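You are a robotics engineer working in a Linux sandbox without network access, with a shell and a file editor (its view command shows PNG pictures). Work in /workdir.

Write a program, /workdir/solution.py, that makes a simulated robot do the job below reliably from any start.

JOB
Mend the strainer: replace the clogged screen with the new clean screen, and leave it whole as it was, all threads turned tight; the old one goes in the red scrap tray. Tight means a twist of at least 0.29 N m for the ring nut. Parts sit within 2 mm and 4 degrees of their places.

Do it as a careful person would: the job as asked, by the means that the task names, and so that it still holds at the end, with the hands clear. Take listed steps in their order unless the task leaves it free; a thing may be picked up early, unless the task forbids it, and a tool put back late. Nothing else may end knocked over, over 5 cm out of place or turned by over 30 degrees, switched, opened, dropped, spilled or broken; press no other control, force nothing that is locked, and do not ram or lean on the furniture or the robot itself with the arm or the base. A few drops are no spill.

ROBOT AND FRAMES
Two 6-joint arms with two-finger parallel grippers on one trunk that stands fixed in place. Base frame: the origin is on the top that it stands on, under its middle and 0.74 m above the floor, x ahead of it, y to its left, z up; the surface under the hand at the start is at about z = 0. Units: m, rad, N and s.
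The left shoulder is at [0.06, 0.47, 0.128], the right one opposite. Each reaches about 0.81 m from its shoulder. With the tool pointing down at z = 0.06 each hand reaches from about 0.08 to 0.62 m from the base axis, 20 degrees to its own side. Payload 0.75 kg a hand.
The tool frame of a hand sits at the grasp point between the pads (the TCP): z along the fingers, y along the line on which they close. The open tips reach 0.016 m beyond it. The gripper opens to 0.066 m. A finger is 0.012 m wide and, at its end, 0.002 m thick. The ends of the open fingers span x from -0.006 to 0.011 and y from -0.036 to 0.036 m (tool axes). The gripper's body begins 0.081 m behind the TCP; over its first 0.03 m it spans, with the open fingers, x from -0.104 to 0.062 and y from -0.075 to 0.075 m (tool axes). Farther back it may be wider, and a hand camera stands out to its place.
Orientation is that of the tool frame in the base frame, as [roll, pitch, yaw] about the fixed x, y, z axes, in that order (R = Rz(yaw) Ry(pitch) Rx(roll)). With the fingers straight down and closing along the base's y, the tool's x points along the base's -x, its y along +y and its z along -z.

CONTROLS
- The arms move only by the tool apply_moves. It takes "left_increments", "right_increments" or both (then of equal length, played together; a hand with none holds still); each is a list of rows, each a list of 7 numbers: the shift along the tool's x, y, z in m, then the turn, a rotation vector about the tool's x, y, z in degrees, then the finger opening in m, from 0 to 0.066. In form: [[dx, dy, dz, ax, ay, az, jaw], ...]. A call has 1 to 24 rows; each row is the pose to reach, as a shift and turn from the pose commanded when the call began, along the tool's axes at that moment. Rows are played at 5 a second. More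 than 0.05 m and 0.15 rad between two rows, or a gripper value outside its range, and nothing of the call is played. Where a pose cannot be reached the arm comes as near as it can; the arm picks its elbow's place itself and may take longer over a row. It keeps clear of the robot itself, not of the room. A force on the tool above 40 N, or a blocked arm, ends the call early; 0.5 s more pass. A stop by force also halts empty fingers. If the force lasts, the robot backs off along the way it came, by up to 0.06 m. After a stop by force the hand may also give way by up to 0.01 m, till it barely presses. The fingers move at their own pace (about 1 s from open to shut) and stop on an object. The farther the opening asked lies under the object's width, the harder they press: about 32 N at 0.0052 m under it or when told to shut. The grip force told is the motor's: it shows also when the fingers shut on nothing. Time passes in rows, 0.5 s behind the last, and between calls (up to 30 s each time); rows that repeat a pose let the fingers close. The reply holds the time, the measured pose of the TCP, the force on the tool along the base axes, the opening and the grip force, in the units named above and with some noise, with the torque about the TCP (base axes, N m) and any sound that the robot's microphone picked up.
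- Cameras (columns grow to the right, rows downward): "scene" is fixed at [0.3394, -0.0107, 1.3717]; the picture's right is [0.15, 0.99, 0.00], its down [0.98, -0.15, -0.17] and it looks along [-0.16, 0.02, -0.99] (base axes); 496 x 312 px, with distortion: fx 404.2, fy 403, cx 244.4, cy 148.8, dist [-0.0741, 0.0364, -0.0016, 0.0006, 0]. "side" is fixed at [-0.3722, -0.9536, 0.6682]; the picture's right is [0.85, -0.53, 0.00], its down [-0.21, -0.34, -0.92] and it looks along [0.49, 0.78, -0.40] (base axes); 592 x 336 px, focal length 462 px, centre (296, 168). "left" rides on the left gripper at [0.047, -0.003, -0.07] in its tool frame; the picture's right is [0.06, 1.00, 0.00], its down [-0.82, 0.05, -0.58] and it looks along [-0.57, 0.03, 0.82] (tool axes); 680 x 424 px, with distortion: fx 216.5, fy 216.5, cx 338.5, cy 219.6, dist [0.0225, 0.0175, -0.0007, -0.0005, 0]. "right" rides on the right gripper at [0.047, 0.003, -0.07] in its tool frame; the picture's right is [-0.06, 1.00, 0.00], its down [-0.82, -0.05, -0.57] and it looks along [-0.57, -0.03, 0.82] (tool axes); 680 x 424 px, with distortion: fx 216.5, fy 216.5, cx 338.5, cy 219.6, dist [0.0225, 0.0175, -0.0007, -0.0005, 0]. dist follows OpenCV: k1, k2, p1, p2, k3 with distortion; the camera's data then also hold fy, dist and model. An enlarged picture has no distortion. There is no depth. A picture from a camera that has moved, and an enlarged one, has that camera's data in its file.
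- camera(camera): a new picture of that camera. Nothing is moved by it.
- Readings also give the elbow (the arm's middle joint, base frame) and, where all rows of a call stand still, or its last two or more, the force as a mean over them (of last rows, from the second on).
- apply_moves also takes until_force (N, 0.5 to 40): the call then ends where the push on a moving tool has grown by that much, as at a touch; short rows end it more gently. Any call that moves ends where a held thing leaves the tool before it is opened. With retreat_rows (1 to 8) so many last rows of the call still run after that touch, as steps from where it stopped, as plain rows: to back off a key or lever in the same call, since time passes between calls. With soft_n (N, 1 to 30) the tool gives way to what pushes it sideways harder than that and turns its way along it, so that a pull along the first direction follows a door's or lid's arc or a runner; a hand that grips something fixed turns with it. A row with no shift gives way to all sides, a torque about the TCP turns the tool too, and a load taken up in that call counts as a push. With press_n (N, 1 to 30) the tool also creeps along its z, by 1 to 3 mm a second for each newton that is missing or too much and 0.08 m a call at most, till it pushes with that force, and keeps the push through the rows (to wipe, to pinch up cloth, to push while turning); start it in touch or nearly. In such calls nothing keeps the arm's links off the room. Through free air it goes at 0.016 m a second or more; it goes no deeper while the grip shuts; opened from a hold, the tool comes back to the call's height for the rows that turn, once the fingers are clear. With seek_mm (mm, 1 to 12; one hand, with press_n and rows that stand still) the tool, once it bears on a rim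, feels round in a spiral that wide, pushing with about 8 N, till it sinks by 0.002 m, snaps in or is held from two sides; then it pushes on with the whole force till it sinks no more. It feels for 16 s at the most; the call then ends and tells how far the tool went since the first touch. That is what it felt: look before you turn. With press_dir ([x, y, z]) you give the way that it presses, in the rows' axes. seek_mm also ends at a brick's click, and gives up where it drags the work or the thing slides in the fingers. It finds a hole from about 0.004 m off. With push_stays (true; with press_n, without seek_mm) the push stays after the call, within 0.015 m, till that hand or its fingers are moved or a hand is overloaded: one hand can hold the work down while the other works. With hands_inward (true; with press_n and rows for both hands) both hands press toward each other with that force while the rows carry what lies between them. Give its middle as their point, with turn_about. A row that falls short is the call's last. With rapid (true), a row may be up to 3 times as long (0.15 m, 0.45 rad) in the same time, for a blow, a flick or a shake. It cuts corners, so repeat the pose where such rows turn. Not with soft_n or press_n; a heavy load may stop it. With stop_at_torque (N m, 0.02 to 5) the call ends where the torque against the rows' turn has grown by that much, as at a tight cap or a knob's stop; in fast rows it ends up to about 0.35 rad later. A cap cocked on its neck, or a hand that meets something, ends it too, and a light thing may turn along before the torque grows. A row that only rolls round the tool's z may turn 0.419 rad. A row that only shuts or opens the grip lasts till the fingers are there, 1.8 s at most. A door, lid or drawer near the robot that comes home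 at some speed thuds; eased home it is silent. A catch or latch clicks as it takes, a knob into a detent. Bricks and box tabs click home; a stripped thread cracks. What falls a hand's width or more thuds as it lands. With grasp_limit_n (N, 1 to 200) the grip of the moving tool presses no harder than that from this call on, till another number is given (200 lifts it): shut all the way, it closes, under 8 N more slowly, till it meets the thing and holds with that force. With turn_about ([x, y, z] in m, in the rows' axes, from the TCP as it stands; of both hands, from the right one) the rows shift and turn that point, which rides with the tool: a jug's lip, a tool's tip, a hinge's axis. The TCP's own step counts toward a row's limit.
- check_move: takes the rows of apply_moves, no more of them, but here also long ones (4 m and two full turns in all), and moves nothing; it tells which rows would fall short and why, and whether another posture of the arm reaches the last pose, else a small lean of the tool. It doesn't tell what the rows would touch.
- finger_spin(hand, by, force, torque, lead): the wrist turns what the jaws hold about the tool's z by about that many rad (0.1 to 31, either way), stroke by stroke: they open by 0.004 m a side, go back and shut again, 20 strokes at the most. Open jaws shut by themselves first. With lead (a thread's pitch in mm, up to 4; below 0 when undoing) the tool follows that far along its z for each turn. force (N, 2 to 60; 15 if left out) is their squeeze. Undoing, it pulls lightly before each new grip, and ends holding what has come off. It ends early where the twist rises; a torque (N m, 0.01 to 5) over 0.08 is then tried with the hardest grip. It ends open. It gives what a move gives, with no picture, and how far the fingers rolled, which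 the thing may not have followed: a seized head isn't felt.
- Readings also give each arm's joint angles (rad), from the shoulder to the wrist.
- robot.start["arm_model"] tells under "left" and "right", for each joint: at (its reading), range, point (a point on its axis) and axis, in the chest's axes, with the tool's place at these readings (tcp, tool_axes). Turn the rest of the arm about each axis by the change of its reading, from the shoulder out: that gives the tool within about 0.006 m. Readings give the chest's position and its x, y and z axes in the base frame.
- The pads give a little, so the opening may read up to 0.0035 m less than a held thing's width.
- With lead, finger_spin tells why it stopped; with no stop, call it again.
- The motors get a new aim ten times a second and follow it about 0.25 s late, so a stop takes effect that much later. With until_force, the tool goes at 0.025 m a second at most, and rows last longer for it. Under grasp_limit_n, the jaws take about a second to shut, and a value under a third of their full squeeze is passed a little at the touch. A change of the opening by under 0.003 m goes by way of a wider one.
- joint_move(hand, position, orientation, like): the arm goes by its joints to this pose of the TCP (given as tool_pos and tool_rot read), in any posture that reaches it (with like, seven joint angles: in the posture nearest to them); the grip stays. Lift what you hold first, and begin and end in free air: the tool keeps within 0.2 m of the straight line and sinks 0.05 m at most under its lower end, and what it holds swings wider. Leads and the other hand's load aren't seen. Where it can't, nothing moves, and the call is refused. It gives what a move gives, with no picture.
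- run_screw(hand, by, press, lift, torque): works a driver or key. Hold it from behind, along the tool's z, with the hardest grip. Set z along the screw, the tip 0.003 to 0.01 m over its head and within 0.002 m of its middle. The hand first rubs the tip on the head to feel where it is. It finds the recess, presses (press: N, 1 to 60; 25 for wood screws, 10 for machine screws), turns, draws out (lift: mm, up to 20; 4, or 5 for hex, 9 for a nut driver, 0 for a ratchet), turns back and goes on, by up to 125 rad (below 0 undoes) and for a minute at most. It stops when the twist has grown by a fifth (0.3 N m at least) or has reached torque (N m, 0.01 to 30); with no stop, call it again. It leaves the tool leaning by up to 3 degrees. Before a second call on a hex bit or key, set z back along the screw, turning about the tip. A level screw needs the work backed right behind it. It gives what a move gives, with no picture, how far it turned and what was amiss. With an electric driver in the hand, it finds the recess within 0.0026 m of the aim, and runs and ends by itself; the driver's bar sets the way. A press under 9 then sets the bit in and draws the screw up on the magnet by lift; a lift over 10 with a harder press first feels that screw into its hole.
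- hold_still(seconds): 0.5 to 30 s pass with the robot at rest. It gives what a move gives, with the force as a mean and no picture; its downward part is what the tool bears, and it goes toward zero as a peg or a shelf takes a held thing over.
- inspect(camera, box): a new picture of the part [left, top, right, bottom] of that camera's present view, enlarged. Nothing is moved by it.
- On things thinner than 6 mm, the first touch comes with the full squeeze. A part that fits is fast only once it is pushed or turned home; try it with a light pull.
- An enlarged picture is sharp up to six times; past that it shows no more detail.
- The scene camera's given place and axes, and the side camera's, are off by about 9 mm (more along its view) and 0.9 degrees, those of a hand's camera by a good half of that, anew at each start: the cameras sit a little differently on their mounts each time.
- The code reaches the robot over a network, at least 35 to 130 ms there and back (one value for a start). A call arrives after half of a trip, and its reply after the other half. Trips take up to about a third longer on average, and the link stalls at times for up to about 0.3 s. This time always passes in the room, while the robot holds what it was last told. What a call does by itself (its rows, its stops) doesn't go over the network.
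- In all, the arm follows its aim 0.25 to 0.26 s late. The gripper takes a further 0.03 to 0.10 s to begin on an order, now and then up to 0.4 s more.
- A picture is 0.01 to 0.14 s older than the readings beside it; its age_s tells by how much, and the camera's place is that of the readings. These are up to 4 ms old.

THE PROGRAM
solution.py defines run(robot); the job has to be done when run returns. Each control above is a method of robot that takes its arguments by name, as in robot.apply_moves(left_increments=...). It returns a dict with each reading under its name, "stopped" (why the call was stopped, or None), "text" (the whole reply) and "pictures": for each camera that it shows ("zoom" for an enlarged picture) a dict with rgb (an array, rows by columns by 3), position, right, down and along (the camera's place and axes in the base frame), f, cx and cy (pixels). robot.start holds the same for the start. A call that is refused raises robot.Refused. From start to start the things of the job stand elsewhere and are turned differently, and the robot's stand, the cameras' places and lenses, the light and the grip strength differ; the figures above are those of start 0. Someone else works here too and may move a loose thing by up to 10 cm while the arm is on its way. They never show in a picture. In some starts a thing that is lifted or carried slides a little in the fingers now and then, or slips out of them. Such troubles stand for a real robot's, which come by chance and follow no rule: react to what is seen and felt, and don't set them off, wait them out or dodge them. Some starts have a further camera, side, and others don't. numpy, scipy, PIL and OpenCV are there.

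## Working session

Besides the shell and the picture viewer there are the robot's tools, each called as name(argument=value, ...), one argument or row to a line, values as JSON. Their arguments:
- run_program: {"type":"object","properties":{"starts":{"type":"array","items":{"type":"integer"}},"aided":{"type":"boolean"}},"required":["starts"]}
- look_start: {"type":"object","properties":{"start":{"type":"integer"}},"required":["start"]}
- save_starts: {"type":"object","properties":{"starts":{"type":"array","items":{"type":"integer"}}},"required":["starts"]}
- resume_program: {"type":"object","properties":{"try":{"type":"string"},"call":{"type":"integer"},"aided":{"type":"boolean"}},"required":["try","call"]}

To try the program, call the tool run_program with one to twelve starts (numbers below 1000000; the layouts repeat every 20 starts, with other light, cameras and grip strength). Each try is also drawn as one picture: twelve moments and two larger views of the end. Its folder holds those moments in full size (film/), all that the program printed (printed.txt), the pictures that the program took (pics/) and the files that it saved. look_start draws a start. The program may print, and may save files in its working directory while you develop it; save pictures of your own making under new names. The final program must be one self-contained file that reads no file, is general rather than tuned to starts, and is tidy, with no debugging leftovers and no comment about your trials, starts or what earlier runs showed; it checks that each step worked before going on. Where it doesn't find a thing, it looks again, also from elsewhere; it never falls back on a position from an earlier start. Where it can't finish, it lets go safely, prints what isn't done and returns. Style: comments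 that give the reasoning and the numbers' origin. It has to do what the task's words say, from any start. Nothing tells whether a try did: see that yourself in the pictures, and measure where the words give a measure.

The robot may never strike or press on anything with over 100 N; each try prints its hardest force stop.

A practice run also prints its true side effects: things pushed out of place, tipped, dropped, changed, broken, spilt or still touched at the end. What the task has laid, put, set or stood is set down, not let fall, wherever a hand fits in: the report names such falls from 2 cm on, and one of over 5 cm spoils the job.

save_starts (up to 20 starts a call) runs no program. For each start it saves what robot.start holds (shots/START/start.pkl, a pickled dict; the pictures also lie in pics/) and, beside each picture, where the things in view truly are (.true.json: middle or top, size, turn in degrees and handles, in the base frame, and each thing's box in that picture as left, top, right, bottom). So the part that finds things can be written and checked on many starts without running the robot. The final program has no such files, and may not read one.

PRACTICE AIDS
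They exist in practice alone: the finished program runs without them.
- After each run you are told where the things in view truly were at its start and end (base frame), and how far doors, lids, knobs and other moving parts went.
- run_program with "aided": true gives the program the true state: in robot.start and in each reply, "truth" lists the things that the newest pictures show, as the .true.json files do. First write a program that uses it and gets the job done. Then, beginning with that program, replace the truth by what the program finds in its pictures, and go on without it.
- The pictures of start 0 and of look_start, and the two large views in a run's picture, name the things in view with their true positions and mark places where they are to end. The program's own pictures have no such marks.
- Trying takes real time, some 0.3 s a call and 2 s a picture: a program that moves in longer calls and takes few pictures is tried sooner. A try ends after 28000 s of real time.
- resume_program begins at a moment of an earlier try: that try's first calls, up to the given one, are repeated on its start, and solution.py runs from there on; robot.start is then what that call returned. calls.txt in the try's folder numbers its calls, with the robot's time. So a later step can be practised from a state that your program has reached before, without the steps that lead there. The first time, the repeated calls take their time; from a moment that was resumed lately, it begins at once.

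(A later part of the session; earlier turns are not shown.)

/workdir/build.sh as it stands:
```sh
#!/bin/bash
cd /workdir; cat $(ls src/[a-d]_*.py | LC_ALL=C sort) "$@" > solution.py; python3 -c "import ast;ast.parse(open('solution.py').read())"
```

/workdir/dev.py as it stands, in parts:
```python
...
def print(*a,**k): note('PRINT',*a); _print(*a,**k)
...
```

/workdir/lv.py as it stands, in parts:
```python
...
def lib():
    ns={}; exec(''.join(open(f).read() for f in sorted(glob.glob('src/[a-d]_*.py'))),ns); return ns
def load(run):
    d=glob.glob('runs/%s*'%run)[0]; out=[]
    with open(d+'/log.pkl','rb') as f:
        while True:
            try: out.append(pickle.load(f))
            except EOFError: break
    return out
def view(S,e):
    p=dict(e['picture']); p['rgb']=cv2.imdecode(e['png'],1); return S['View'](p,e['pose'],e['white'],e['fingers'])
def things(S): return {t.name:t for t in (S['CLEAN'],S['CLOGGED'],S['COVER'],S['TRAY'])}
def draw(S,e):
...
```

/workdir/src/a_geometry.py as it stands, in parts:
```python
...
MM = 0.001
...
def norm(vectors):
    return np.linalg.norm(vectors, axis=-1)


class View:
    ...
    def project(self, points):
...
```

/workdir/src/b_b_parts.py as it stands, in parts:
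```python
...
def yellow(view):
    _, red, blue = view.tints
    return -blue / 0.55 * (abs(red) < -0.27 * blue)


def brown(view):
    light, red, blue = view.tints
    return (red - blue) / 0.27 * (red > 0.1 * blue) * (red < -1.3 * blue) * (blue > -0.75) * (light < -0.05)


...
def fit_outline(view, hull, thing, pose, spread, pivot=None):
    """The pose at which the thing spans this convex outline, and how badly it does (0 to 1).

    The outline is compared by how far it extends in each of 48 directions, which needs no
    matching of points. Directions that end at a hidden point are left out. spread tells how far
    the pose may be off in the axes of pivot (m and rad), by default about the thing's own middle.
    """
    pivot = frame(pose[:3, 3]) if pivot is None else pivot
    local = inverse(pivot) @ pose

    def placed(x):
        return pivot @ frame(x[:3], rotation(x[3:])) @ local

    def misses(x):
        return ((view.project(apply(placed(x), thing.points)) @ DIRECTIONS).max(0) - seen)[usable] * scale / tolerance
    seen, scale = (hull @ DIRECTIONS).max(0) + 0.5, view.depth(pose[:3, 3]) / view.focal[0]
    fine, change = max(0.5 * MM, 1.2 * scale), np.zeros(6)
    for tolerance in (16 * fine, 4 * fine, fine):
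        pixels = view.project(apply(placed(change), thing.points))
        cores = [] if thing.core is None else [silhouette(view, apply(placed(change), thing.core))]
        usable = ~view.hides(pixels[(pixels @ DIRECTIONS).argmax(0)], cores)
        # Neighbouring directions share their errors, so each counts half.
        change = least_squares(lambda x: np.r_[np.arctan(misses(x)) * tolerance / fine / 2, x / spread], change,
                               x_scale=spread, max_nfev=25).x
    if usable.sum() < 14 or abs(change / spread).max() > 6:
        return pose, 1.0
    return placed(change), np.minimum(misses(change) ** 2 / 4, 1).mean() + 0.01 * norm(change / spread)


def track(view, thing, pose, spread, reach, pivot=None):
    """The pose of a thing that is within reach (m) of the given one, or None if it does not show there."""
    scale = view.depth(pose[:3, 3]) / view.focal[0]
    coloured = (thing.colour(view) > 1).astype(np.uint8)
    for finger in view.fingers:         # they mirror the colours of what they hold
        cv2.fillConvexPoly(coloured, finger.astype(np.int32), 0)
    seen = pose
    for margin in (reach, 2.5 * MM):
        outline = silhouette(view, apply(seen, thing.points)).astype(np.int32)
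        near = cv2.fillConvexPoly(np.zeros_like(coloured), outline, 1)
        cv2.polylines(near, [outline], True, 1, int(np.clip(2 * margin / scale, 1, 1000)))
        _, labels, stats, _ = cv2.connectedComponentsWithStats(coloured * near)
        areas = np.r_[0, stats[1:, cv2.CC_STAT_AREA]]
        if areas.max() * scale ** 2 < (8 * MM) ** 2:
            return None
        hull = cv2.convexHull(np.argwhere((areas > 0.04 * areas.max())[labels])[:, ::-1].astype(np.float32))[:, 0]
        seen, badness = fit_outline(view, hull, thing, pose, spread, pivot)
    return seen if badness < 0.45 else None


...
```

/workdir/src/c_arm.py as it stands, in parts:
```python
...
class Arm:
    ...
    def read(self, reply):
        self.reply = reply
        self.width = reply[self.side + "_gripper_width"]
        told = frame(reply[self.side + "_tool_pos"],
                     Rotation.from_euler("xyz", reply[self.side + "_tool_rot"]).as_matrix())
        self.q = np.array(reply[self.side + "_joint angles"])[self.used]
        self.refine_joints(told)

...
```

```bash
            goal = self.hover(arm, CLOGGED.rests(tray[:3, 3], TRAY_FLOOR), 0.06)
            seen = self.examine(arm, TRAY, tray)
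            if seen is None:
                self.forget(TRAY)
                continue
            self.remember(TRAY, seen)
            if apart(seen, tray) < 0.025:
                goal[:2, 3] = seen[:2, 3]
                break
        else:
            raise Mishap("the scrap tray does not show under the hand")
        self.align(arm, raised(goal, 0.045))
        self.align(arm, raised(goal, 0.012))
        self.lower(arm, goal)
        self.let_go(arm)
        self.check_scrap(arm)

    def check_scrap(self, arm):
        self.scrapped = False
        for thing in (TRAY, CLOGGED):
            seen = self.examine(arm, thing, self.locate(thing))
            if seen is None:
                self.forget(thing)
            else:
                self.remember(thing, seen)
        x, y, z = (inverse(self.locate(TRAY)) @ self.locate(CLOGGED))[:3, 3]
        # Within the walls (120 x 100 mm inside), and no higher than when it stands on the floor.
        if abs(x) > 0.055 or abs(y) > 0.045 or z > 0.022:
            raise Mishap("the clogged screen is not in the tray")
        self.scrapped = True

    def is_seated(self, pose):
        """A screen that has missed the spigot stands 8 mm high or leans."""
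        return (pose is not None and apart(pose, self.plate) < 2 * MM and lean(pose) < 3.5 * DEG
                and abs(pose[2, 3] - SCREEN_SEATED) < 3 * MM)

    def set_on_head(self, arm, z, heights):
        """Lower the load onto the head till its middle is at z, aligning it at these heights above, and let go."""
        goal = self.hover(arm, [self.on_head(z)], heights[0])
        self.align(arm, raised(goal, heights[0]))
        for _ in range(3):
            self.align(arm, raised(goal, heights[1]))
            if self.lower(arm, goal) < 4 * MM:
                self.let_go(arm)
                return
            arm.move(raised(goal, heights[1]) @ inverse(arm.held), pace=4 * MM)
        raise Mishap(f"the {arm.load.name} does not go all the way down")

    def seat_clean(self):
        goal = self.on_head(SCREEN_SEATED)
        if CLEAN not in self.places or not self.at_strainer(self.places[CLEAN]):
            self.glance(CLEAN)
        if self.is_seated(self.locate(CLEAN)):
            arm = self.overlook(self.plate[:2, 3])
        else:
            arm = self.pick(CLEAN, [goal])
            self.lift(arm, 0.03)
            self.set_on_head(arm, SCREEN_SEATED, (0.03, 0.014))
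        self.forget(CLEAN)
        seen = self.examine(arm, CLEAN, goal)
        if seen is not None:
            self.remember(CLEAN, seen)
        if not self.is_seated(seen):
            raise Mishap("the clean screen is not seated")
        self.seated = True

    def put_cover_on(self):
        arm = self.pick(COVER, [self.on_head(NUT_TIGHT)])
        self.lift(arm, 0.03)
        self.set_on_head(arm, NUT_TIGHT, (0.072, 0.018))    # 15 mm over the screen, then 9 mm over the thread
        self.turns_on = 0.0

    def screw_on(self):
        _, high = self.stroke_range()
        z = self.reach_nut(high)
        for _ in range(16):
            self.grip_nut(z, high)
            # Slowly where the thread may catch or bottom, as the stop comes 0.3 s late. The hand sinks
            # a little faster than the thread, which keeps the nut pressed onto it.
            pace = 0.125 if NUT_TIGHT + 2.5 * MM < z < NUT_LOOSE - 2 * MM else 0.06
            turned, stop = self.roll(-STROKE, -2 * MM, pace, stop_at_torque=0.2)
            z += LEAD * turned / (2 * np.pi)
            torque = self.wind_up(TIGHT if z < NUT_TIGHT + 3 * MM else JAMMED) if stop else 0.0
            self.release_nut()
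            z = self.nut_height(z)
            if z < NUT_TIGHT + 3 * MM:
                if torque >= ENOUGH:
                    self.tight = True
                    return
            elif torque >= JAMMED or self.turns_on > 1.5 + (NUT_LOOSE - z) / LEAD:
                break
        self.turns_on = min(self.turns_on, 0.4 + (NUT_LOOSE - z) / LEAD)
        self.seated = False
        raise Mishap("the ring nut does not run down its thread")

    def clear_away(self):
        self.recover()
        self.check_scrap(self.overlook(self.locate(TRAY)[:2, 3]))

    def next_step(self):
        """What is to be done next, going by what has been seen; a mishap may so lead back a step."""
        if self.tight:
            return self.clear_away if self.scrapped else self.scrap_clogged
        if self.at_strainer(self.locate(COVER)):
            return self.screw_on if self.seated else self.take_cover_off
        if not self.scrapped:
            return self.scrap_clogged
        return self.put_cover_on if self.seated else self.seat_clean

    def mend(self):
        self.survey()
        for mishaps in range(MISHAPS + 1):
            try:
                if mishaps:
                    self.recover()
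                while (step := self.next_step()) != self.clear_away:
                    step()
                return self.clear_away()
            except Mishap as mishap:
                print(f"Trying again: {mishap}.")
                if self.turns_on <= 0:
                    self.seated = False     # whatever went wrong may have knocked the screen
        raise Failed("too many mishaps")

    def left_to_do(self):
        steps = {"the clogged screen is not in the tray": self.scrapped,
                 "the clean screen is not known to be seated": self.seated,
                 "the ring nut has not been tightened on it": self.tight}
        return [text for text, done in steps.items() if not done]


def run(robot):
    job = Job(robot)
    try:
        job.mend()
        print("Done: the clean screen is in, the nut is tight and the clogged screen is in the tray.")
    except (Failed, robot.Refused) as failure:
        print(f"Stopped, as {failure}. Not done: {'; '.join(job.left_to_do()) or 'the last check'}.")
    for _ in range(3):
        try:
            job.recover()
            for arm in job.arms:
                job.withdraw(arm)
            return
        except (Failed, robot.Refused) as failure:
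            print(f"The hands are not yet clear: {failure}.")
EOF
cat > dev.py <<'EOF'


import pickle,time,inspect as _insp
np.set_printoptions(precision=1,suppress=True,linewidth=200)
STATE=dict(truth={},t=0,n=0);OUT=open('trace.txt','w')
def note(*a):
    OUT.write(' '.join(['%.0f #%d'%(STATE['t'],STATE['n'])]+[str(x) for x in a])+'\n'); OUT.flush()
_print=print
def print(*a,**k): note('PRINT',*a); _print(*a,**k)
KNOWN=('time','left','right','chest','stopped','text','pictures','truth')
class Spy:
    def __init__(s,r): s.r=r; s.start=r.start; s.Refused=r.Refused; s.see(r.start)
    def see(s,rep):
        STATE['t']=rep.get('time',STATE['t'])
        if rep.get('truth'): STATE['truth']={t['name']:t for t in rep['truth']}
        if rep.get('stopped'): note('STOP',rep['stopped'])
        extra={k:v for k,v in rep.items() if not k.startswith(KNOWN) and k!='arm_model'}
        if extra: note('EXTRA',str(extra)[:300])
    def __getattr__(s,n):
        f=getattr(s.r,n)
        def g(**k):
            rep=f(**k); STATE['n']+=1; s.see(rep); return rep
        return g
TN={'clean screen':'clean screen','clogged screen':'clogged screen','bowl with its nut':'ring nut','scrap tray':'scrap tray'}
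def tru(thing):
    t=STATE['truth'].get(TN[thing.name]); return '' if t is None else ('true',np.array(t['centre'])*1000,t.get('tilt'))
def store(tag,view,**k):
    ok,png=cv2.imencode('.png',view.rgb); pic={a:b for a,b in view.picture.items() if a!='rgb'}
    e=dict(tag=tag,png=png,picture=pic,pose=view.pose,white=view.bench_colour,fingers=view.fingers,truth=STATE['truth'],n=STATE['n'],plate=STATE.get('job') and STATE['job'].plate,**k)
    with open('log.pkl','ab') as f: pickle.dump(e,f)
    STATE['k']=STATE.get('k',-1)+1; return STATE['k']
_track,_recognise,_refine,_search,_cand,_fit=track,recognise,refine_plate,search_plate,candidates,fit_outline
def fit_outline(*a):
    r=_fit(*a); STATE['b']=r[1]; return r
def track(view,thing,pose,spread,reach,pivot=None):
    STATE['b']=9; p=_track(view,thing,pose,spread,reach,pivot); b=STATE['b']
    if _insp.currentframe().f_back.f_code.co_name!='recognise':
        k=store('track',view,thing=thing.name,points=thing.points,pivot=pivot,start=pose,spread=spread,reach=reach,result=p,badness=b)
        note('[%d]'%k,'track' if pivot is None else 'hold',thing.name[:7],*(('NONE',) if p is None else ('d',difference(p,pose)[:3]*1000,difference(p,pose)[3:]/DEG,'at',p[:3,3]*1000)),'bad %.2f'%b,*tru(thing))
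    return p
def recognise(view,thing,near,floor=0.0,leaning=False):
    STATE['b']=9; p=_recognise(view,thing,near,floor,leaning); k=store('recognise',view,floor=floor,leaning=leaning,thing=thing.name,near=near,result=p)
    note('[%d] recog'%k,thing.name[:7],*(('NONE',) if p is None else (p[:3,3]*1000,round(float(lean(p)/DEG)))),'bad %.2f'%STATE['b'],*tru(thing)); return p
def refine_plate(view,plate,spread,reach=3*MM):
    p,n=_refine(view,plate,spread,reach)
    if _insp.currentframe().f_back.f_code.co_name=='sight': note('   sight',n,difference(p,plate)[:3]*1000,difference(p,plate)[3:]/DEG)
    return p,n
def search_plate(view,place):
    p=_search(view,place); k=store('search',view,place=place,result=p); note('[%d] search'%k,place*1000,'NONE' if p is None else p[:3,3]*1000); return p
def candidates(view,thing):
    c=_cand(view,thing); k=store('cand',view,thing=thing.name,result=c); note('[%d] cand'%k,thing.name[:7],(np.array(c[:3])*1000).round().tolist(),*tru(thing)); return c
def _wrap(cls,name,after=None):
    f=getattr(cls,name); static=isinstance(_insp.getattr_static(cls,name),staticmethod)
    def g(self,*a,**k):
        if cls is Job: STATE['job']=self
        if after is None: note('==',name)
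        r=f(*a,**k) if static else f(self,*a,**k)
        if after: after(self,r,*a)
        return r
    setattr(cls,name,g)
def pose_s(p): return '%s yaw %.0f pitch %.0f'%(p[:3,3]*1000,np.arctan2(p[0,1],p[1,1])/-DEG,lean(p)/DEG)
for n in('survey','take_cover_off','scrap_clogged','seat_clean','put_cover_on','screw_on','unscrew','recover','clear_away'):
    if hasattr(Job,n): _wrap(Job,n)
_wrap(Job,'travel',lambda j,r,arm,g:note('travel',arm.side,pose_s(g),'miss',difference(g,arm.pose)[:3]*1000))
_wrap(Job,'stroke_range',lambda j,r:note('range',np.array(r)/DEG))
_wrap(Job,'lower',lambda j,r,arm,g:note('lower short %.1f'%(r*1000),'miss',difference(g,arm.pose@arm.held)[:2]*1000))
_wrap(Job,'wind_up',lambda j,r,l:note('wind_up',l,r,'turns %.2f'%j.turns_on))
_wrap(Job,'calibrate',lambda j,r,arm:note('calib',arm.side,len(arm.sightings),arm.calibration[:6]/DEG,arm.calibration[6:]*1000,j.plate[:3,3]*1000,'mount',difference(arm.mount,arm.told_mount)[:3]*1000))
_wrap(Arm,'set_jaw',lambda a,r,w:note('jaw',a.side,pose_s(a.pose),'w %.1f'%(a.width*1000),a.reply[a.side+'_grip_force']))
_wrap(Arm,'settle',lambda a,r,g,*x:note('   settle',difference(g,a.pose)[:3]*1000))
_run=run
def run(robot):
    t=time.process_time()
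    try: _run(Spy(robot))
    finally:
        j=STATE.get('job'); note('cpu',time.process_time()-t)
        if j: pickle.dump(dict(solid=np.packbits(j.room.solid),posts=j.room.posts),open('room.pkl','wb'))
EOF
sed -i "s/hull(S\['apply'\](e\['start'\],e\['points'\]),(0,200,255)); hull(S\['apply'\](e\['result'\],e\['points'\]),(0,255,0))/hull(S['apply'](e['start'],e['points']),(0,200,255))\n        if e['result'] is not None: hull(S['apply'](e['result'],e['points']),(0,255,0))/" lv.py
./build.sh dev.py; python3 -m pyflakes solution.py 2>&1 | head; python3 -c "import solution"; python3 --version; rm -f trace.txt
```

```text
python3.13: No module named pyflakes
Python 3.13.15
```

run_program(
  starts=[4],
  aided=true,
)

```text
start 4: the program ran to its end; ended at 691 s after 395 calls; force stops 0; side effects: none; picture: runs/015_start4/film.png
truly, at the start (base frame, m): clean screen middle [0.155, -0.116, 0.028], turned 64.0 degrees; strainer bowl middle [0.2, 0.08, 0.071], turned -90.0 degrees; ring nut middle [0.2, 0.08, 0.046], turned -90.0 degrees; clogged screen middle [0.2, 0.08, 0.066], turned -90.0 degrees; red scrap tray top [0.35, -0.21, 0.004], turned -93.0 degrees; leaflet middle [0.483, 0.119, 0.133], turned -88.0 degrees; scrap tray middle [0.35, -0.21, 0.018], turned -93.0 degrees; descaler tub middle [0.585, -0.165, 0.048], turned -99.0 degrees; spring tub middle [0.51, -0.37, 0.03], turned -106.0 degrees; gaskets carton middle [0.605, -0.29, 0.025], turned -93.0 degrees; washer tub middle [0.495, -0.46, 0.022], turned -109.0 degrees; sealant bottle middle [0.445, 0.44, 0.051], turned -77.0 degrees; oil bottle middle [0.57, 0.395, 0.061], turned -79.0 degrees; hose tails carton middle [0.6, -0.44, 0.03], turned -86.0 degrees
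truly, at the end (base frame, m): clean screen middle [0.2, 0.08, 0.066], turned -33.0 degrees; strainer bowl middle [0.2, 0.08, 0.071], turned 88.0 degrees; ring nut middle [0.2, 0.08, 0.046], turned -47.0 degrees; clogged screen middle [0.351, -0.21, 0.032], turned 166.0 degrees; red scrap tray top [0.35, -0.21, 0.004], turned -93.0 degrees; scrap tray middle [0.35, -0.21, 0.018], turned -93.0 degrees; sealant bottle middle [0.445, 0.44, 0.051], turned -77.0 degrees; leaflet middle [0.483, 0.119, 0.133], turned -88.0 degrees; spring tub middle [0.51, -0.37, 0.03], turned -106.0 degrees; o-ring tub middle [0.44, 0.525, 0.028], turned -74.0 degrees; washer tub middle [0.495, -0.46, 0.022], turned -109.0 degrees
Done: the clean screen is in, the nut is tight and the clogged screen is in the tray.
```

```bash
cd /workdir; cat > sm.py <<'EOF'
"""sm.py runs... : one block per run with anomalies"""
import sys,glob,re,numpy as np
def nums(s): return [float(x) for x in re.findall(r'-?\d+\.?\d*',s)]
for a in sys.argv[1:]:
  for d in sorted(glob.glob('runs/%s*'%a)):
    L=open(d+'/trace.txt').read().split('\n'); out=[]
    bad=[(float(re.search(r'bad ([\d.]+)',l)[1]),l) for l in L if ' bad ' in l and 'NONE' not in l]
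    sights=[int(l.split('sight')[1].split()[0]) for l in L if '  sight' in l]
    shorts=[l.split('short ')[1].split()[0] for l in L if 'lower short' in l]
    wind=[l.split('wind_up ')[1] for l in L if 'wind_up' in l]
    cal=[l.split('calib ')[1].split()[1] for l in L if 'calib ' in l]
    grips=[nums(l.split(' w ')[1])[1] for l in L if ' jaw ' in l]
    none=[re.search(r'\[(\d+)\] (\w+) ?(\w*)',l).groups() for l in L if 'NONE' in l]
    hold=[nums(l.split(' d ')[1])[:6] for l in L if ' hold ' in l and ' d ' in l]
    miss=[np.abs(nums(l.split('miss')[1])).max() for l in L if ' travel ' in l]
    print('%s t=%s cal=%s grip=%.0f sights<3:%d/%d short=%s wind=%s travelmiss=%.0f'%(d[5:],L[-2].split()[0],''.join(cal),max(grips or [0]),sum(s<3 for s in sights),len(sights),' '.join(shorts),wind,max(miss or [0])))
    print('   holdmax',np.abs(hold).max(0).round(1).tolist() if hold else None,'bad>.3:',[re.search(r'\[(\d+)\] (\w+) (\w+)',l).expand(r'\1:\3')+'=%.2f'%b for b,l in bad if b>.3][:8],'NONE:',[':'.join(n) for n in none][:12])
    for l in L:
        if ('PRINT' in l and 'Done' not in l) or 'EXTRA' in l or ('STOP' in l and 'torque grew' not in l): print('   ',l[:200])
EOF
python3 sm.py 015; grep -v "settle\|sight\|jaw" runs/015_start4/trace.txt | cut -c1-160 | sed -n '1,22p;33,85p'
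```

```text
015_start4 t=691 cal=44 grip=32 sights<3:0/36 short=-0.8 -2.2 -0.9 0.2 wind=['0.6 0.68 turns 3.14'] travelmiss=8
   holdmax [0.7, 1.1, 1.6, 1.0, 1.5, 0.1] bad>.3: ['35:scrap=0.33', '51:clogged=0.43', '63:clean=0.32', '82:clogged=0.38'] NONE: ['1:recog:bowl', '7:search:', '14:recog:scrap', '31:recog:scrap', '33:recog:scrap']
    3 #2 EXTRA {'taken': ''}
    3 #3 EXTRA {'2.31 times; it has an f, cx and cy of its own': ''}
    6 #5 EXTRA {'taken': ''}
    6 #6 EXTRA {'2.31 times; it has an f, cx and cy of its own': ''}
    6 #7 EXTRA {'taken': ''}
    6 #8 EXTRA {'3.64 times; it has an f, cx and cy of its own': ''}
    6 #9 EXTRA {'3.77 times; it has an f, cx and cy of its own': ''}
    11 #11 EXTRA {'2.84 times; it has an f, cx and cy of its own': ''}
    13 #13 EXTRA {'taken': ''}
    13 #14 EXTRA {'3.03 times; it has an f, cx and cy of its own': ''}
    17 #16 EXTRA {'taken': ''}
    17 #17 EXTRA {'3.18 times; it has an f, cx and cy of its own': ''}
    21 #19 EXTRA {'taken': ''}
    21 #20 EXTRA {'2.39 times; it has an f, cx and cy of its own': ''}
    25 #22 EXTRA {'taken': ''}
    25 #23 EXTRA {'2.04 times; it has an f, cx and cy of its own': ''}
    30 #25 EXTRA {'taken': ''}
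    30 #26 EXTRA {'2.55 times; it has an f, cx and cy of its own': ''}
    39 #30 EXTRA {'taken': ''}
    39 #31 EXTRA {'3.54 times; it has an f, cx and cy of its own': ''}
    43 #33 EXTRA {'taken': ''}
    43 #34 EXTRA {'3.30 times; it has an f, cx and cy of its own': ''}
    47 #36 EXTRA {'taken': ''}
    47 #37 EXTRA {'2.62 times; it has an f, cx and cy of its own': ''}
    51 #39 EXTRA {'taken': ''}
    51 #40 EXTRA {'2.54 times; it has an f, cx and cy of its own': ''}
    59 #43 EXTRA {'taken': ''}
    59 #44 EXTRA {'2.53 times; it has an f, cx and cy of its own': ''}
    59 #45 EXTRA {'taken': ''}
    59 #46 EXTRA {'2.20 times; it has an f, cx and cy of its own': ''}
    59 #47 EXTRA {'taken': ''}
    59 #48 EXTRA {'4.77 times; it has an f, cx and cy of its own': ''}
    71 #51 EXTRA {'2.12 times; it has an f, cx and cy of its own': ''}
    75 #54 EXTRA {'1.62 times; it has an f, cx and cy of its own': ''}
    92 #64 EXTRA {'1.93 times; it has an f, cx and cy of its own': ''}
    107 #70 EXTRA {'1.88 times; it has an f, cx and cy of its own': ''}
    123 #76 EXTRA {'1.86 times; it has an f, cx and cy of its own': ''}
    138 #82 EXTRA {'1.90 times; it has an f, cx and cy of its own': ''}
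    153 #88 EXTRA {'1.87 times; it has an f, cx and cy of its own': ''}
    169 #94 EXTRA {'1.88 times; it has an f, cx and cy of its own': ''}
    184 #100 EXTRA {'1.88 times; it has an f, cx and cy of its own': ''}
    202 #108 EXTRA {'1.87 times; it has an f, cx and cy of its own': ''}
    218 #114 EXTRA {'1.92 times; it has an f, cx and cy of its own': ''}
    220 #116 EXTRA {'taken': ''}
    220 #117 EXTRA {'2.55 times; it has an f, cx and cy of its own': ''}
    220 #118 EXTRA {'taken': ''}
    220 #119 EXTRA {'1.34 times; it has an f, cx and cy of its own': ''}
    220 #120 EXTRA {'taken': ''}
    220 #121 EXTRA {'2.86 times; it has an f, cx and cy of its own': ''}
    220 #122 EXTRA {'taken': ''}
    220 #123 EXTRA {'4.69 times; it has an f, cx and cy of its own': ''}
    228 #125 EXTRA {'2.59 times; it has an f, cx and cy of its own': ''}
    230 #127 EXTRA {'2.20 times; it has an f, cx and cy of its own': ''}
    232 #129 EXTRA {'1.87 times; it has an f, cx and cy of its own': ''}
    239 #133 EXTRA {'2.65 times; it has an f, cx and cy of its own': ''}
    250 #137 EXTRA {'2.63 times; it has an f, cx and cy of its own': ''}
    278 #151 EXTRA {'2.09 times; it has an f, cx and cy of its own': ''}
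    282 #154 EXTRA {'1.79 times; it has an f, cx and cy of its own': ''}
    287 #159 EXTRA {'1.51 times; it has an f, cx and cy of its own': ''}
    296 #166 EXTRA {'2.21 times; it has an f, cx and cy of its own': ''}
    305 #169 EXTRA {'1.12 times; it has an f, cx and cy of its own': ''}
    308 #172 EXTRA {'2.18 times; it has an f, cx and cy of its own': ''}
    311 #175 EXTRA {'2.18 times; it has an f, cx and cy of its own': ''}
    326 #186 EXTRA {'1.12 times; it has an f, cx and cy of its own': ''}
    326 #187 EXTRA {'2.04 times; it has an f, cx and cy of its own': ''}
    326 #188 EXTRA {'taken': ''}
    326 #189 EXTRA {'4.77 times; it has an f, cx and cy of its own': ''}
    338 #192 EXTRA {'1.60 times; it has an f, cx and cy of its own': ''}
    341 #195 EXTRA {'1.38 times; it has an f, cx and cy of its own': ''}
    346 #199 EXTRA {'1.23 times; it has an f, cx and cy of its own': ''}
    350 #202 EXTRA {'2.05 times; it has an f, cx and cy of its own': ''}
    361 #208 EXTRA {'1.38 times; it has an f, cx and cy of its own': ''}
    366 #213 EXTRA {'1.37 times; it has an f, cx and cy of its own': ''}
    368 #216 EXTRA {'1.36 times; it has an f, cx and cy of its own': ''}
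    374 #221 EXTRA {'1.35 times; it has an f, cx and cy of its own': ''}
    376 #224 EXTRA {'1.37 times; it has an f, cx and cy of its own': ''}
    393 #235 EXTRA {'1.87 times; it has an f, cx and cy of its own': ''}
    402 #238 EXTRA {'2.53 times; it has an f, cx and cy of its own': ''}
    404 #240 EXTRA {'2.15 times; it has an f, cx and cy of its own': ''}
    407 #243 EXTRA {'1.85 times; it has an f, cx and cy of its own': ''}
    412 #247 EXTRA {'2.60 times; it has an f, cx and cy of its own': ''}
    417 #250 EXTRA {'2.14 times; it has an f, cx and cy of its own': ''}
    421 #254 EXTRA {'2.11 times; it has an f, cx and cy of its own': ''}
    427 #259 EXTRA {'2.06 times; it has an f, cx and cy of its own': ''}
    447 #272 EXTRA {'3.05 times; it has an f, cx and cy of its own': ''}
    451 #275 EXTRA {'2.32 times; it has an f, cx and cy of its own': ''}
    470 #283 EXTRA {'1.40 times; it has an f, cx and cy of its own': ''}
    492 #292 EXTRA {'1.39 times; it has an f, cx and cy of its own': ''}
    513 #301 EXTRA {'1.40 times; it has an f, cx and cy of its own': ''}
    532 #308 EXTRA {'1.40 times; it has an f, cx and cy of its own': ''}
    554 #317 EXTRA {'1.40 times; it has an f, cx and cy of its own': ''}
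    578 #327 EXTRA {'1.39 times; it has an f, cx and cy of its own': ''}
    603 #335 EXTRA {'1.37 times; it has an f, cx and cy of its own': ''}
    667 #381 EXTRA {'1.44 times; it has an f, cx and cy of its own': ''}
    683 #389 EXTRA {'1.65 times; it has an f, cx and cy of its own': ''}
    683 #390 EXTRA {'2.12 times; it has an f, cx and cy of its own': ''}
0 #0 == survey
3 #2 EXTRA {'taken': ''}
3 #3 EXTRA {'2.31 times; it has an f, cx and cy of its own': ''}
6 #5 EXTRA {'taken': ''}
6 #6 EXTRA {'2.31 times; it has an f, cx and cy of its own': ''}
6 #7 EXTRA {'taken': ''}
6 #7 [0] cand bowl wi [[-166.0, -288.0], [198.0, 83.0], [437.0, -33.0]] true [200.  80.  46.] 0
6 #8 EXTRA {'3.64 times; it has an f, cx and cy of its own': ''}
6 #8 [1] recog bowl wi NONE bad 0.74 true [200.  80.  46.] 0
6 #9 EXTRA {'3.77 times; it has an f, cx and cy of its own': ''}
6 #9 [2] recog bowl wi [199.4  84.3  46.1] 0 bad 0.08 true [200.  80.  46.] 0
11 #11 EXTRA {'2.84 times; it has an f, cx and cy of its own': ''}
11 #11 [3] search [199.4  84.3] [215.4  87.6   2. ]
13 #13 EXTRA {'taken': ''}
13 #14 EXTRA {'3.03 times; it has an f, cx and cy of its own': ''}
13 #14 [4] search [215.4  87.6] [213.8  88.8   0.8]
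17 #16 EXTRA {'taken': ''}
17 #17 EXTRA {'3.18 times; it has an f, cx and cy of its own': ''}
17 #17 [5] search [197.3  73.7] [194.7  72.6   0.4]
21 #19 EXTRA {'taken': ''}
21 #20 EXTRA {'2.39 times; it has an f, cx and cy of its own': ''}
21 #20 [6] search [197.   74.6] [196.2  75.1  -0.4]
43 #33 EXTRA {'taken': ''}
43 #34 EXTRA {'3.30 times; it has an f, cx and cy of its own': ''}
43 #34 [10] search [195.9  76.1] [196.   76.6   0.6]
47 #36 EXTRA {'taken': ''}
47 #37 EXTRA {'2.62 times; it has an f, cx and cy of its own': ''}
47 #37 [11] search [195.9  76.1] [195.1  76.1   0.1]
51 #39 EXTRA {'taken': ''}
51 #40 EXTRA {'2.54 times; it has an f, cx and cy of its own': ''}
51 #40 [12] search [195.9  76.1] [194.9  76.7   0.1]
51 #40 calib right 4 [ 0.3 -0.2  0.2 -2.1  0.3  0.8] [-5.8  1.7 -1.9] [195.9  76.1   0. ] mount [ 9.7  7.2 -8. ]
59 #43 EXTRA {'taken': ''}
59 #43 [13] cand scrap t [[342.0, -205.0]] true [ 350. -210.   18.] 0
59 #44 EXTRA {'2.53 times; it has an f, cx and cy of its own': ''}
59 #44 [14] recog scrap t NONE bad 0.45 true [ 350. -210.   18.] 0
59 #45 EXTRA {'taken': ''}
59 #45 [15] cand scrap t [[328.0, -157.0], [470.0, 443.0]] true [ 350. -210.   18.] 0
59 #46 EXTRA {'2.20 times; it has an f, cx and cy of its own': ''}
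59 #46 [16] recog scrap t [ 339.3 -220.7   16.4] 1 bad 0.28 true [ 350. -210.   18.] 0
59 #47 EXTRA {'taken': ''}
59 #47 [17] cand clean s [[154.0, -125.0]] true [ 155. -116.   28.] 0
59 #48 EXTRA {'4.77 times; it has an f, cx and cy of its own': ''}
59 #48 [18] recog clean s [ 154.4 -119.7   27.8] 0 bad 0.12 true [ 155. -116.   28.] 0
59 #48 == take_cover_off
59 #48 == unscrew
59 #48 range [-146.    4.]
70 #49 travel left [195.9  76.1 136. ] yaw -146 pitch 0 miss [ 0.1 -0.5  5.5]
71 #51 EXTRA {'2.12 times; it has an f, cx and cy of its own': ''}
71 #51 [19] track bowl wi d [-0.5 -0.1 -0.3] [ 0.1  0.1 -2.2] at [195.4  76.   45.7] bad 0.09 true [200.  80.  46.] 0
75 #54 EXTRA {'1.62 times; it has an f, cx and cy of its own': ''}
75 #54 [20] track bowl wi d [-0.4 -0.1 -1. ] [ 0.2  0.1 -1.3] at [195.5  76.   45. ] bad 0.08 true [200.  80.  46.] 0
92 #64 EXTRA {'1.93 times; it has an f, cx and cy of its own': ''}
92 #64 [21] track bowl wi d [ 0.1  0.1 -1. ] [ 0. -0. -2.] at [196.   76.2  46.3] bad 0.17 true [200.  80.  47.] 0
107 #70 EXTRA {'1.88 times; it has an f, cx and cy of its own': ''}
107 #70 [22] track bowl wi d [ 0.2  0.1 -0.1] [ 0.1 -0.  -1.6] at [196.1  76.2  47.4] bad 0.14 true [200.  80.  48.] 0
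123 #76 EXTRA {'1.86 times; it has an f, cx and cy of its own': ''}
123 #76 [23] track bowl wi d [0.2 0.1 0. ] [0.1 0.  0.4] at [196.1  76.2  48.7] bad 0.14 true [200.  80.  50.] 0
138 #82 EXTRA {'1.90 times; it has an f, cx and cy of its own': ''}
138 #82 [24] track bowl wi d [0.1 0.1 0.2] [ 0.1 -0.  -1.7] at [196.   76.2  50.1] bad 0.15 true [200.  80.  51.] 0
153 #88 EXTRA {'1.87 times; it has an f, cx and cy of its own': ''}
153 #88 [25] track bowl wi d [0.1 0.1 0.1] [ 0.1 -0.   0.8] at [196.   76.3  51.5] bad 0.14 true [200.  80.  52.] 0
169 #94 EXTRA {'1.88 times; it has an f, cx and cy of its own': ''}
169 #94 [26] track bowl wi d [ 0.1  0.2 -0. ] [0.1 0.  0.3] at [196.   76.3  52.7] bad 0.14 true [200.  80.  53.] 0
184 #100 EXTRA {'1.88 times; it has an f, cx and cy of its own': ''}
184 #100 [27] track bowl wi d [ 0.1  0.1 -0.1] [ 0.1  0.  -1.2] at [196.   76.3  53.8] bad 0.12 true [200.  80.  55.] 0
202 #108 EXTRA {'1.87 times; it has an f, cx and cy of its own': ''}
202 #108 [28] track bowl wi d [ 0.  -0.2 -0.3] [ 0.1 -0.   0.2] at [195.9  75.9  54.7] bad 0.17 true [200.  80.  55.] 0
218 #114 EXTRA {'1.92 times; it has an f, cx and cy of its own': ''}
218 #114 [29] track bowl wi d [ 0.2  0.4 -0.7] [ 0.   0.  -0.8] at [196.1  76.6  54.3] bad 0.19 true [200.  80.  55.] 0
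220 #116 EXTRA {'taken': ''}
220 #116 [30] cand scrap t [[341.0, -204.0]] true [ 350. -210.   18.] 0
220 #117 EXTRA {'2.55 times; it has an f, cx and cy of its own': ''}
220 #117 [31] recog scrap t NONE bad 0.50 true [ 350. -210.   18.] 0
220 #118 EXTRA {'taken': ''}
```

```bash
cd /workdir; sed -i "s/and k!='arm_model'}/and k not in('arm_model','taken') and ' times;' not in k}/" dev.py; sed -i "/EXTRA {'taken\|times; it has/d" runs/015_start4/trace.txt; sed -i "s/print('   ',l\[:200\])/out.append(l[:170])\n    for l in out[:10]: print('   ',l)/" sm.py; python3 lv.py 015 4 400 7 14 33 35 51 63 82 1
```

```text
(no output)
```

View /workdir/v/m.png

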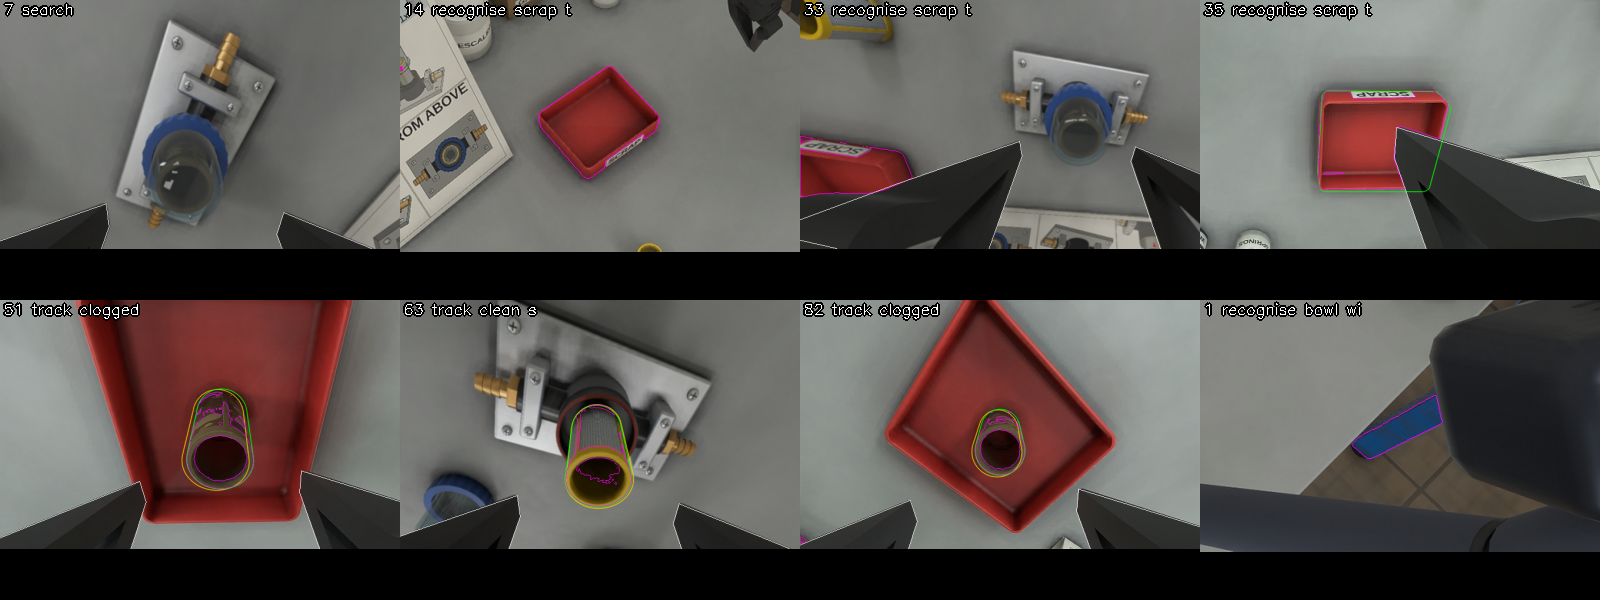

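```bash
cd /workdir; cat > t4.py <<'EOF'
import lv,numpy as np,cv2,pickle,json
S=lv.lib(); L=lv.load('015'); T=lv.things(S); D=S['DIRECTIONS']
np.set_printoptions(precision=2,suppress=True,linewidth=250)
ims=[]
for i in (51,63,82):
    e=L[i]; v=lv.view(S,e); th=T[e['thing']]; p=e['result']
    px=v.project(S['apply'](p,th.points)); c=px.mean(0); h=(px.max(0)-px.min(0)).max()*.6; k=400/(2*h)
    ims.append(cv2.warpAffine(np.clip(lv.draw(S,e)*1.5,0,255).astype(np.uint8),np.array([[k,0,200-k*c[0]],[0,k,200-k*c[1]]]),(400,400),flags=cv2.INTER_CUBIC))
    d=v.eye-p[:3,3]; d[2]=0; d=d/np.linalg.norm(d)*.016
    pts=v.project(p[:3,3]+d+np.arange(-40,29,4)[:,None]*[0,0,.001])
    for t in v.tints: print(S['sample'](t,pts))
cv2.imwrite('v/m.png',np.hstack(ims))
EOF
python3 t4.py
```

```text
[-0.87 -0.93 -0.97 -1.17 -1.46 -1.16 -1.06 -1.25 -1.22 -1.21 -1.19 -1.05 -1.21 -0.88 -1.02 -1.1  -0.72 -0.64]
[0.92 0.93 0.91 0.75 0.36 0.27 0.34 0.38 0.35 0.36 0.34 0.33 0.29 0.28 0.32 0.34 0.21 0.19]
[-0.05 -0.06 -0.05 -0.09 -0.21 -0.21 -0.2  -0.18 -0.19 -0.21 -0.23 -0.27 -0.16 -0.3  -0.32 -0.26 -0.29 -0.29]
[-1.57 -2.44 -2.45 -2.05 -1.84 -1.   -0.65 -0.41 -0.39 -0.31 -0.3  -0.29 -0.31 -0.29 -0.26 -0.25 -0.53 -0.4 ]
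[ 0.36  0.12  0.06  0.19  0.21  0.01 -0.01  0.   -0.01 -0.01 -0.01 -0.01 -0.01 -0.   -0.01  0.    0.21  0.2 ]
[-0.42 -0.13 -0.24 -0.77 -0.79 -0.05 -0.01  0.    0.    0.   -0.   -0.01 -0.   -0.01 -0.01 -0.02 -1.19 -1.18]
[-0.89 -0.89 -0.98 -1.27 -1.12 -1.22 -1.25 -1.17 -1.08 -1.   -0.88 -0.77 -0.78 -1.   -1.01 -0.74 -0.68 -0.57]
[0.83 0.79 0.69 0.52 0.3  0.33 0.4  0.39 0.38 0.39 0.37 0.32 0.32 0.36 0.33 0.25 0.21 0.18]
[-0.03 -0.04 -0.07 -0.17 -0.19 -0.21 -0.18 -0.16 -0.18 -0.24 -0.3  -0.3  -0.28 -0.27 -0.26 -0.26 -0.29 -0.31]
```

View /workdir/v/m.png

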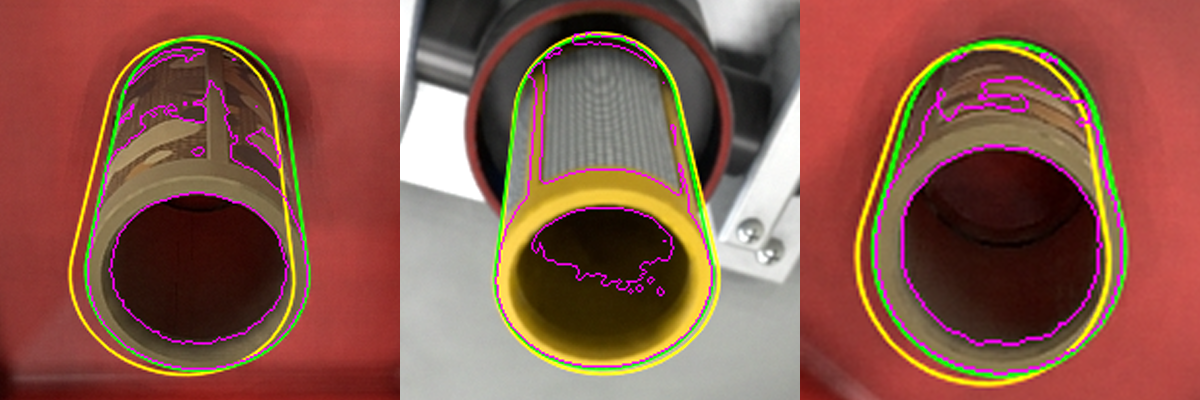

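```bash
cd /workdir; python3 - <<'EOF'
p='src/b_b_parts.py'; s=open(p).read()
s=s.replace("(abs(red) < -0.27 * blue)","(abs(red) < 0.06 - 0.25 * blue)")
s=s.replace("""    return (red - blue) / 0.27 * (red > 0.1 * blue) * (red < -1.3 * blue) * (blue > -0.75) * (light < -0.05)""",
"""    hue = (red > 0.1 * blue) & (red < 0.22 - 1.3 * blue)      # it mirrors some red in the tray
    return (red - blue) / 0.27 * (hue & (blue < -0.1) & (blue > -0.75) & (light < -0.05))""")
s=s.replace("max(0.5 * MM, 1.2 * scale)","max(0.5 * MM, 0.025 * thing.radius, 1.2 * scale)")
s=s.replace("badness < 0.45 else None","badness < 0.5 else None")
open(p,'w').write(s)
EOF
cat > rf.py <<'EOF'
"""rf.py runs...: refit all logged track/recognise entries with the current src; print changes"""
import lv,sys,numpy as np,glob
S=lv.lib(); T=lv.things(S); B={}
f=S['fit_outline']
def spy(*a):
    r=f(*a); B['b']=r[1]; return r
S['fit_outline']=spy
for r in sys.argv[1:]:
    out=[]
    for i,e in enumerate(lv.load(r)):
        if e['tag'] not in('track','recognise'): continue
        v=lv.view(S,e); B['b']=9; th=T[e['thing']]
        p=S['track'](v,th,e['start'],e['spread'],e['reach'],e['pivot']) if e['tag']=='track' else S['recognise'](v,th,e['near'],e['floor'],e['leaning'])
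        o=e['result']; d=None if p is None or o is None else np.linalg.norm(p[:3,3]-o[:3,3])*1000
        if (p is None)!=(o is None) or (d or 0)>1 or (p is not None and B['b']>.27): out.append('%d:%s:%s b%.2f'%(i,e['thing'][:5],'lost' if p is None else 'new' if o is None else '%.1f'%d,B['b']))
    print(r,' | '.join(out))
EOF
python3 rf.py 015; ./build.sh dev.py
```

```text
015 14:scrap:new b0.36 | 31:scrap:new b0.38 | 82:clogg:2.0 b0.03
```

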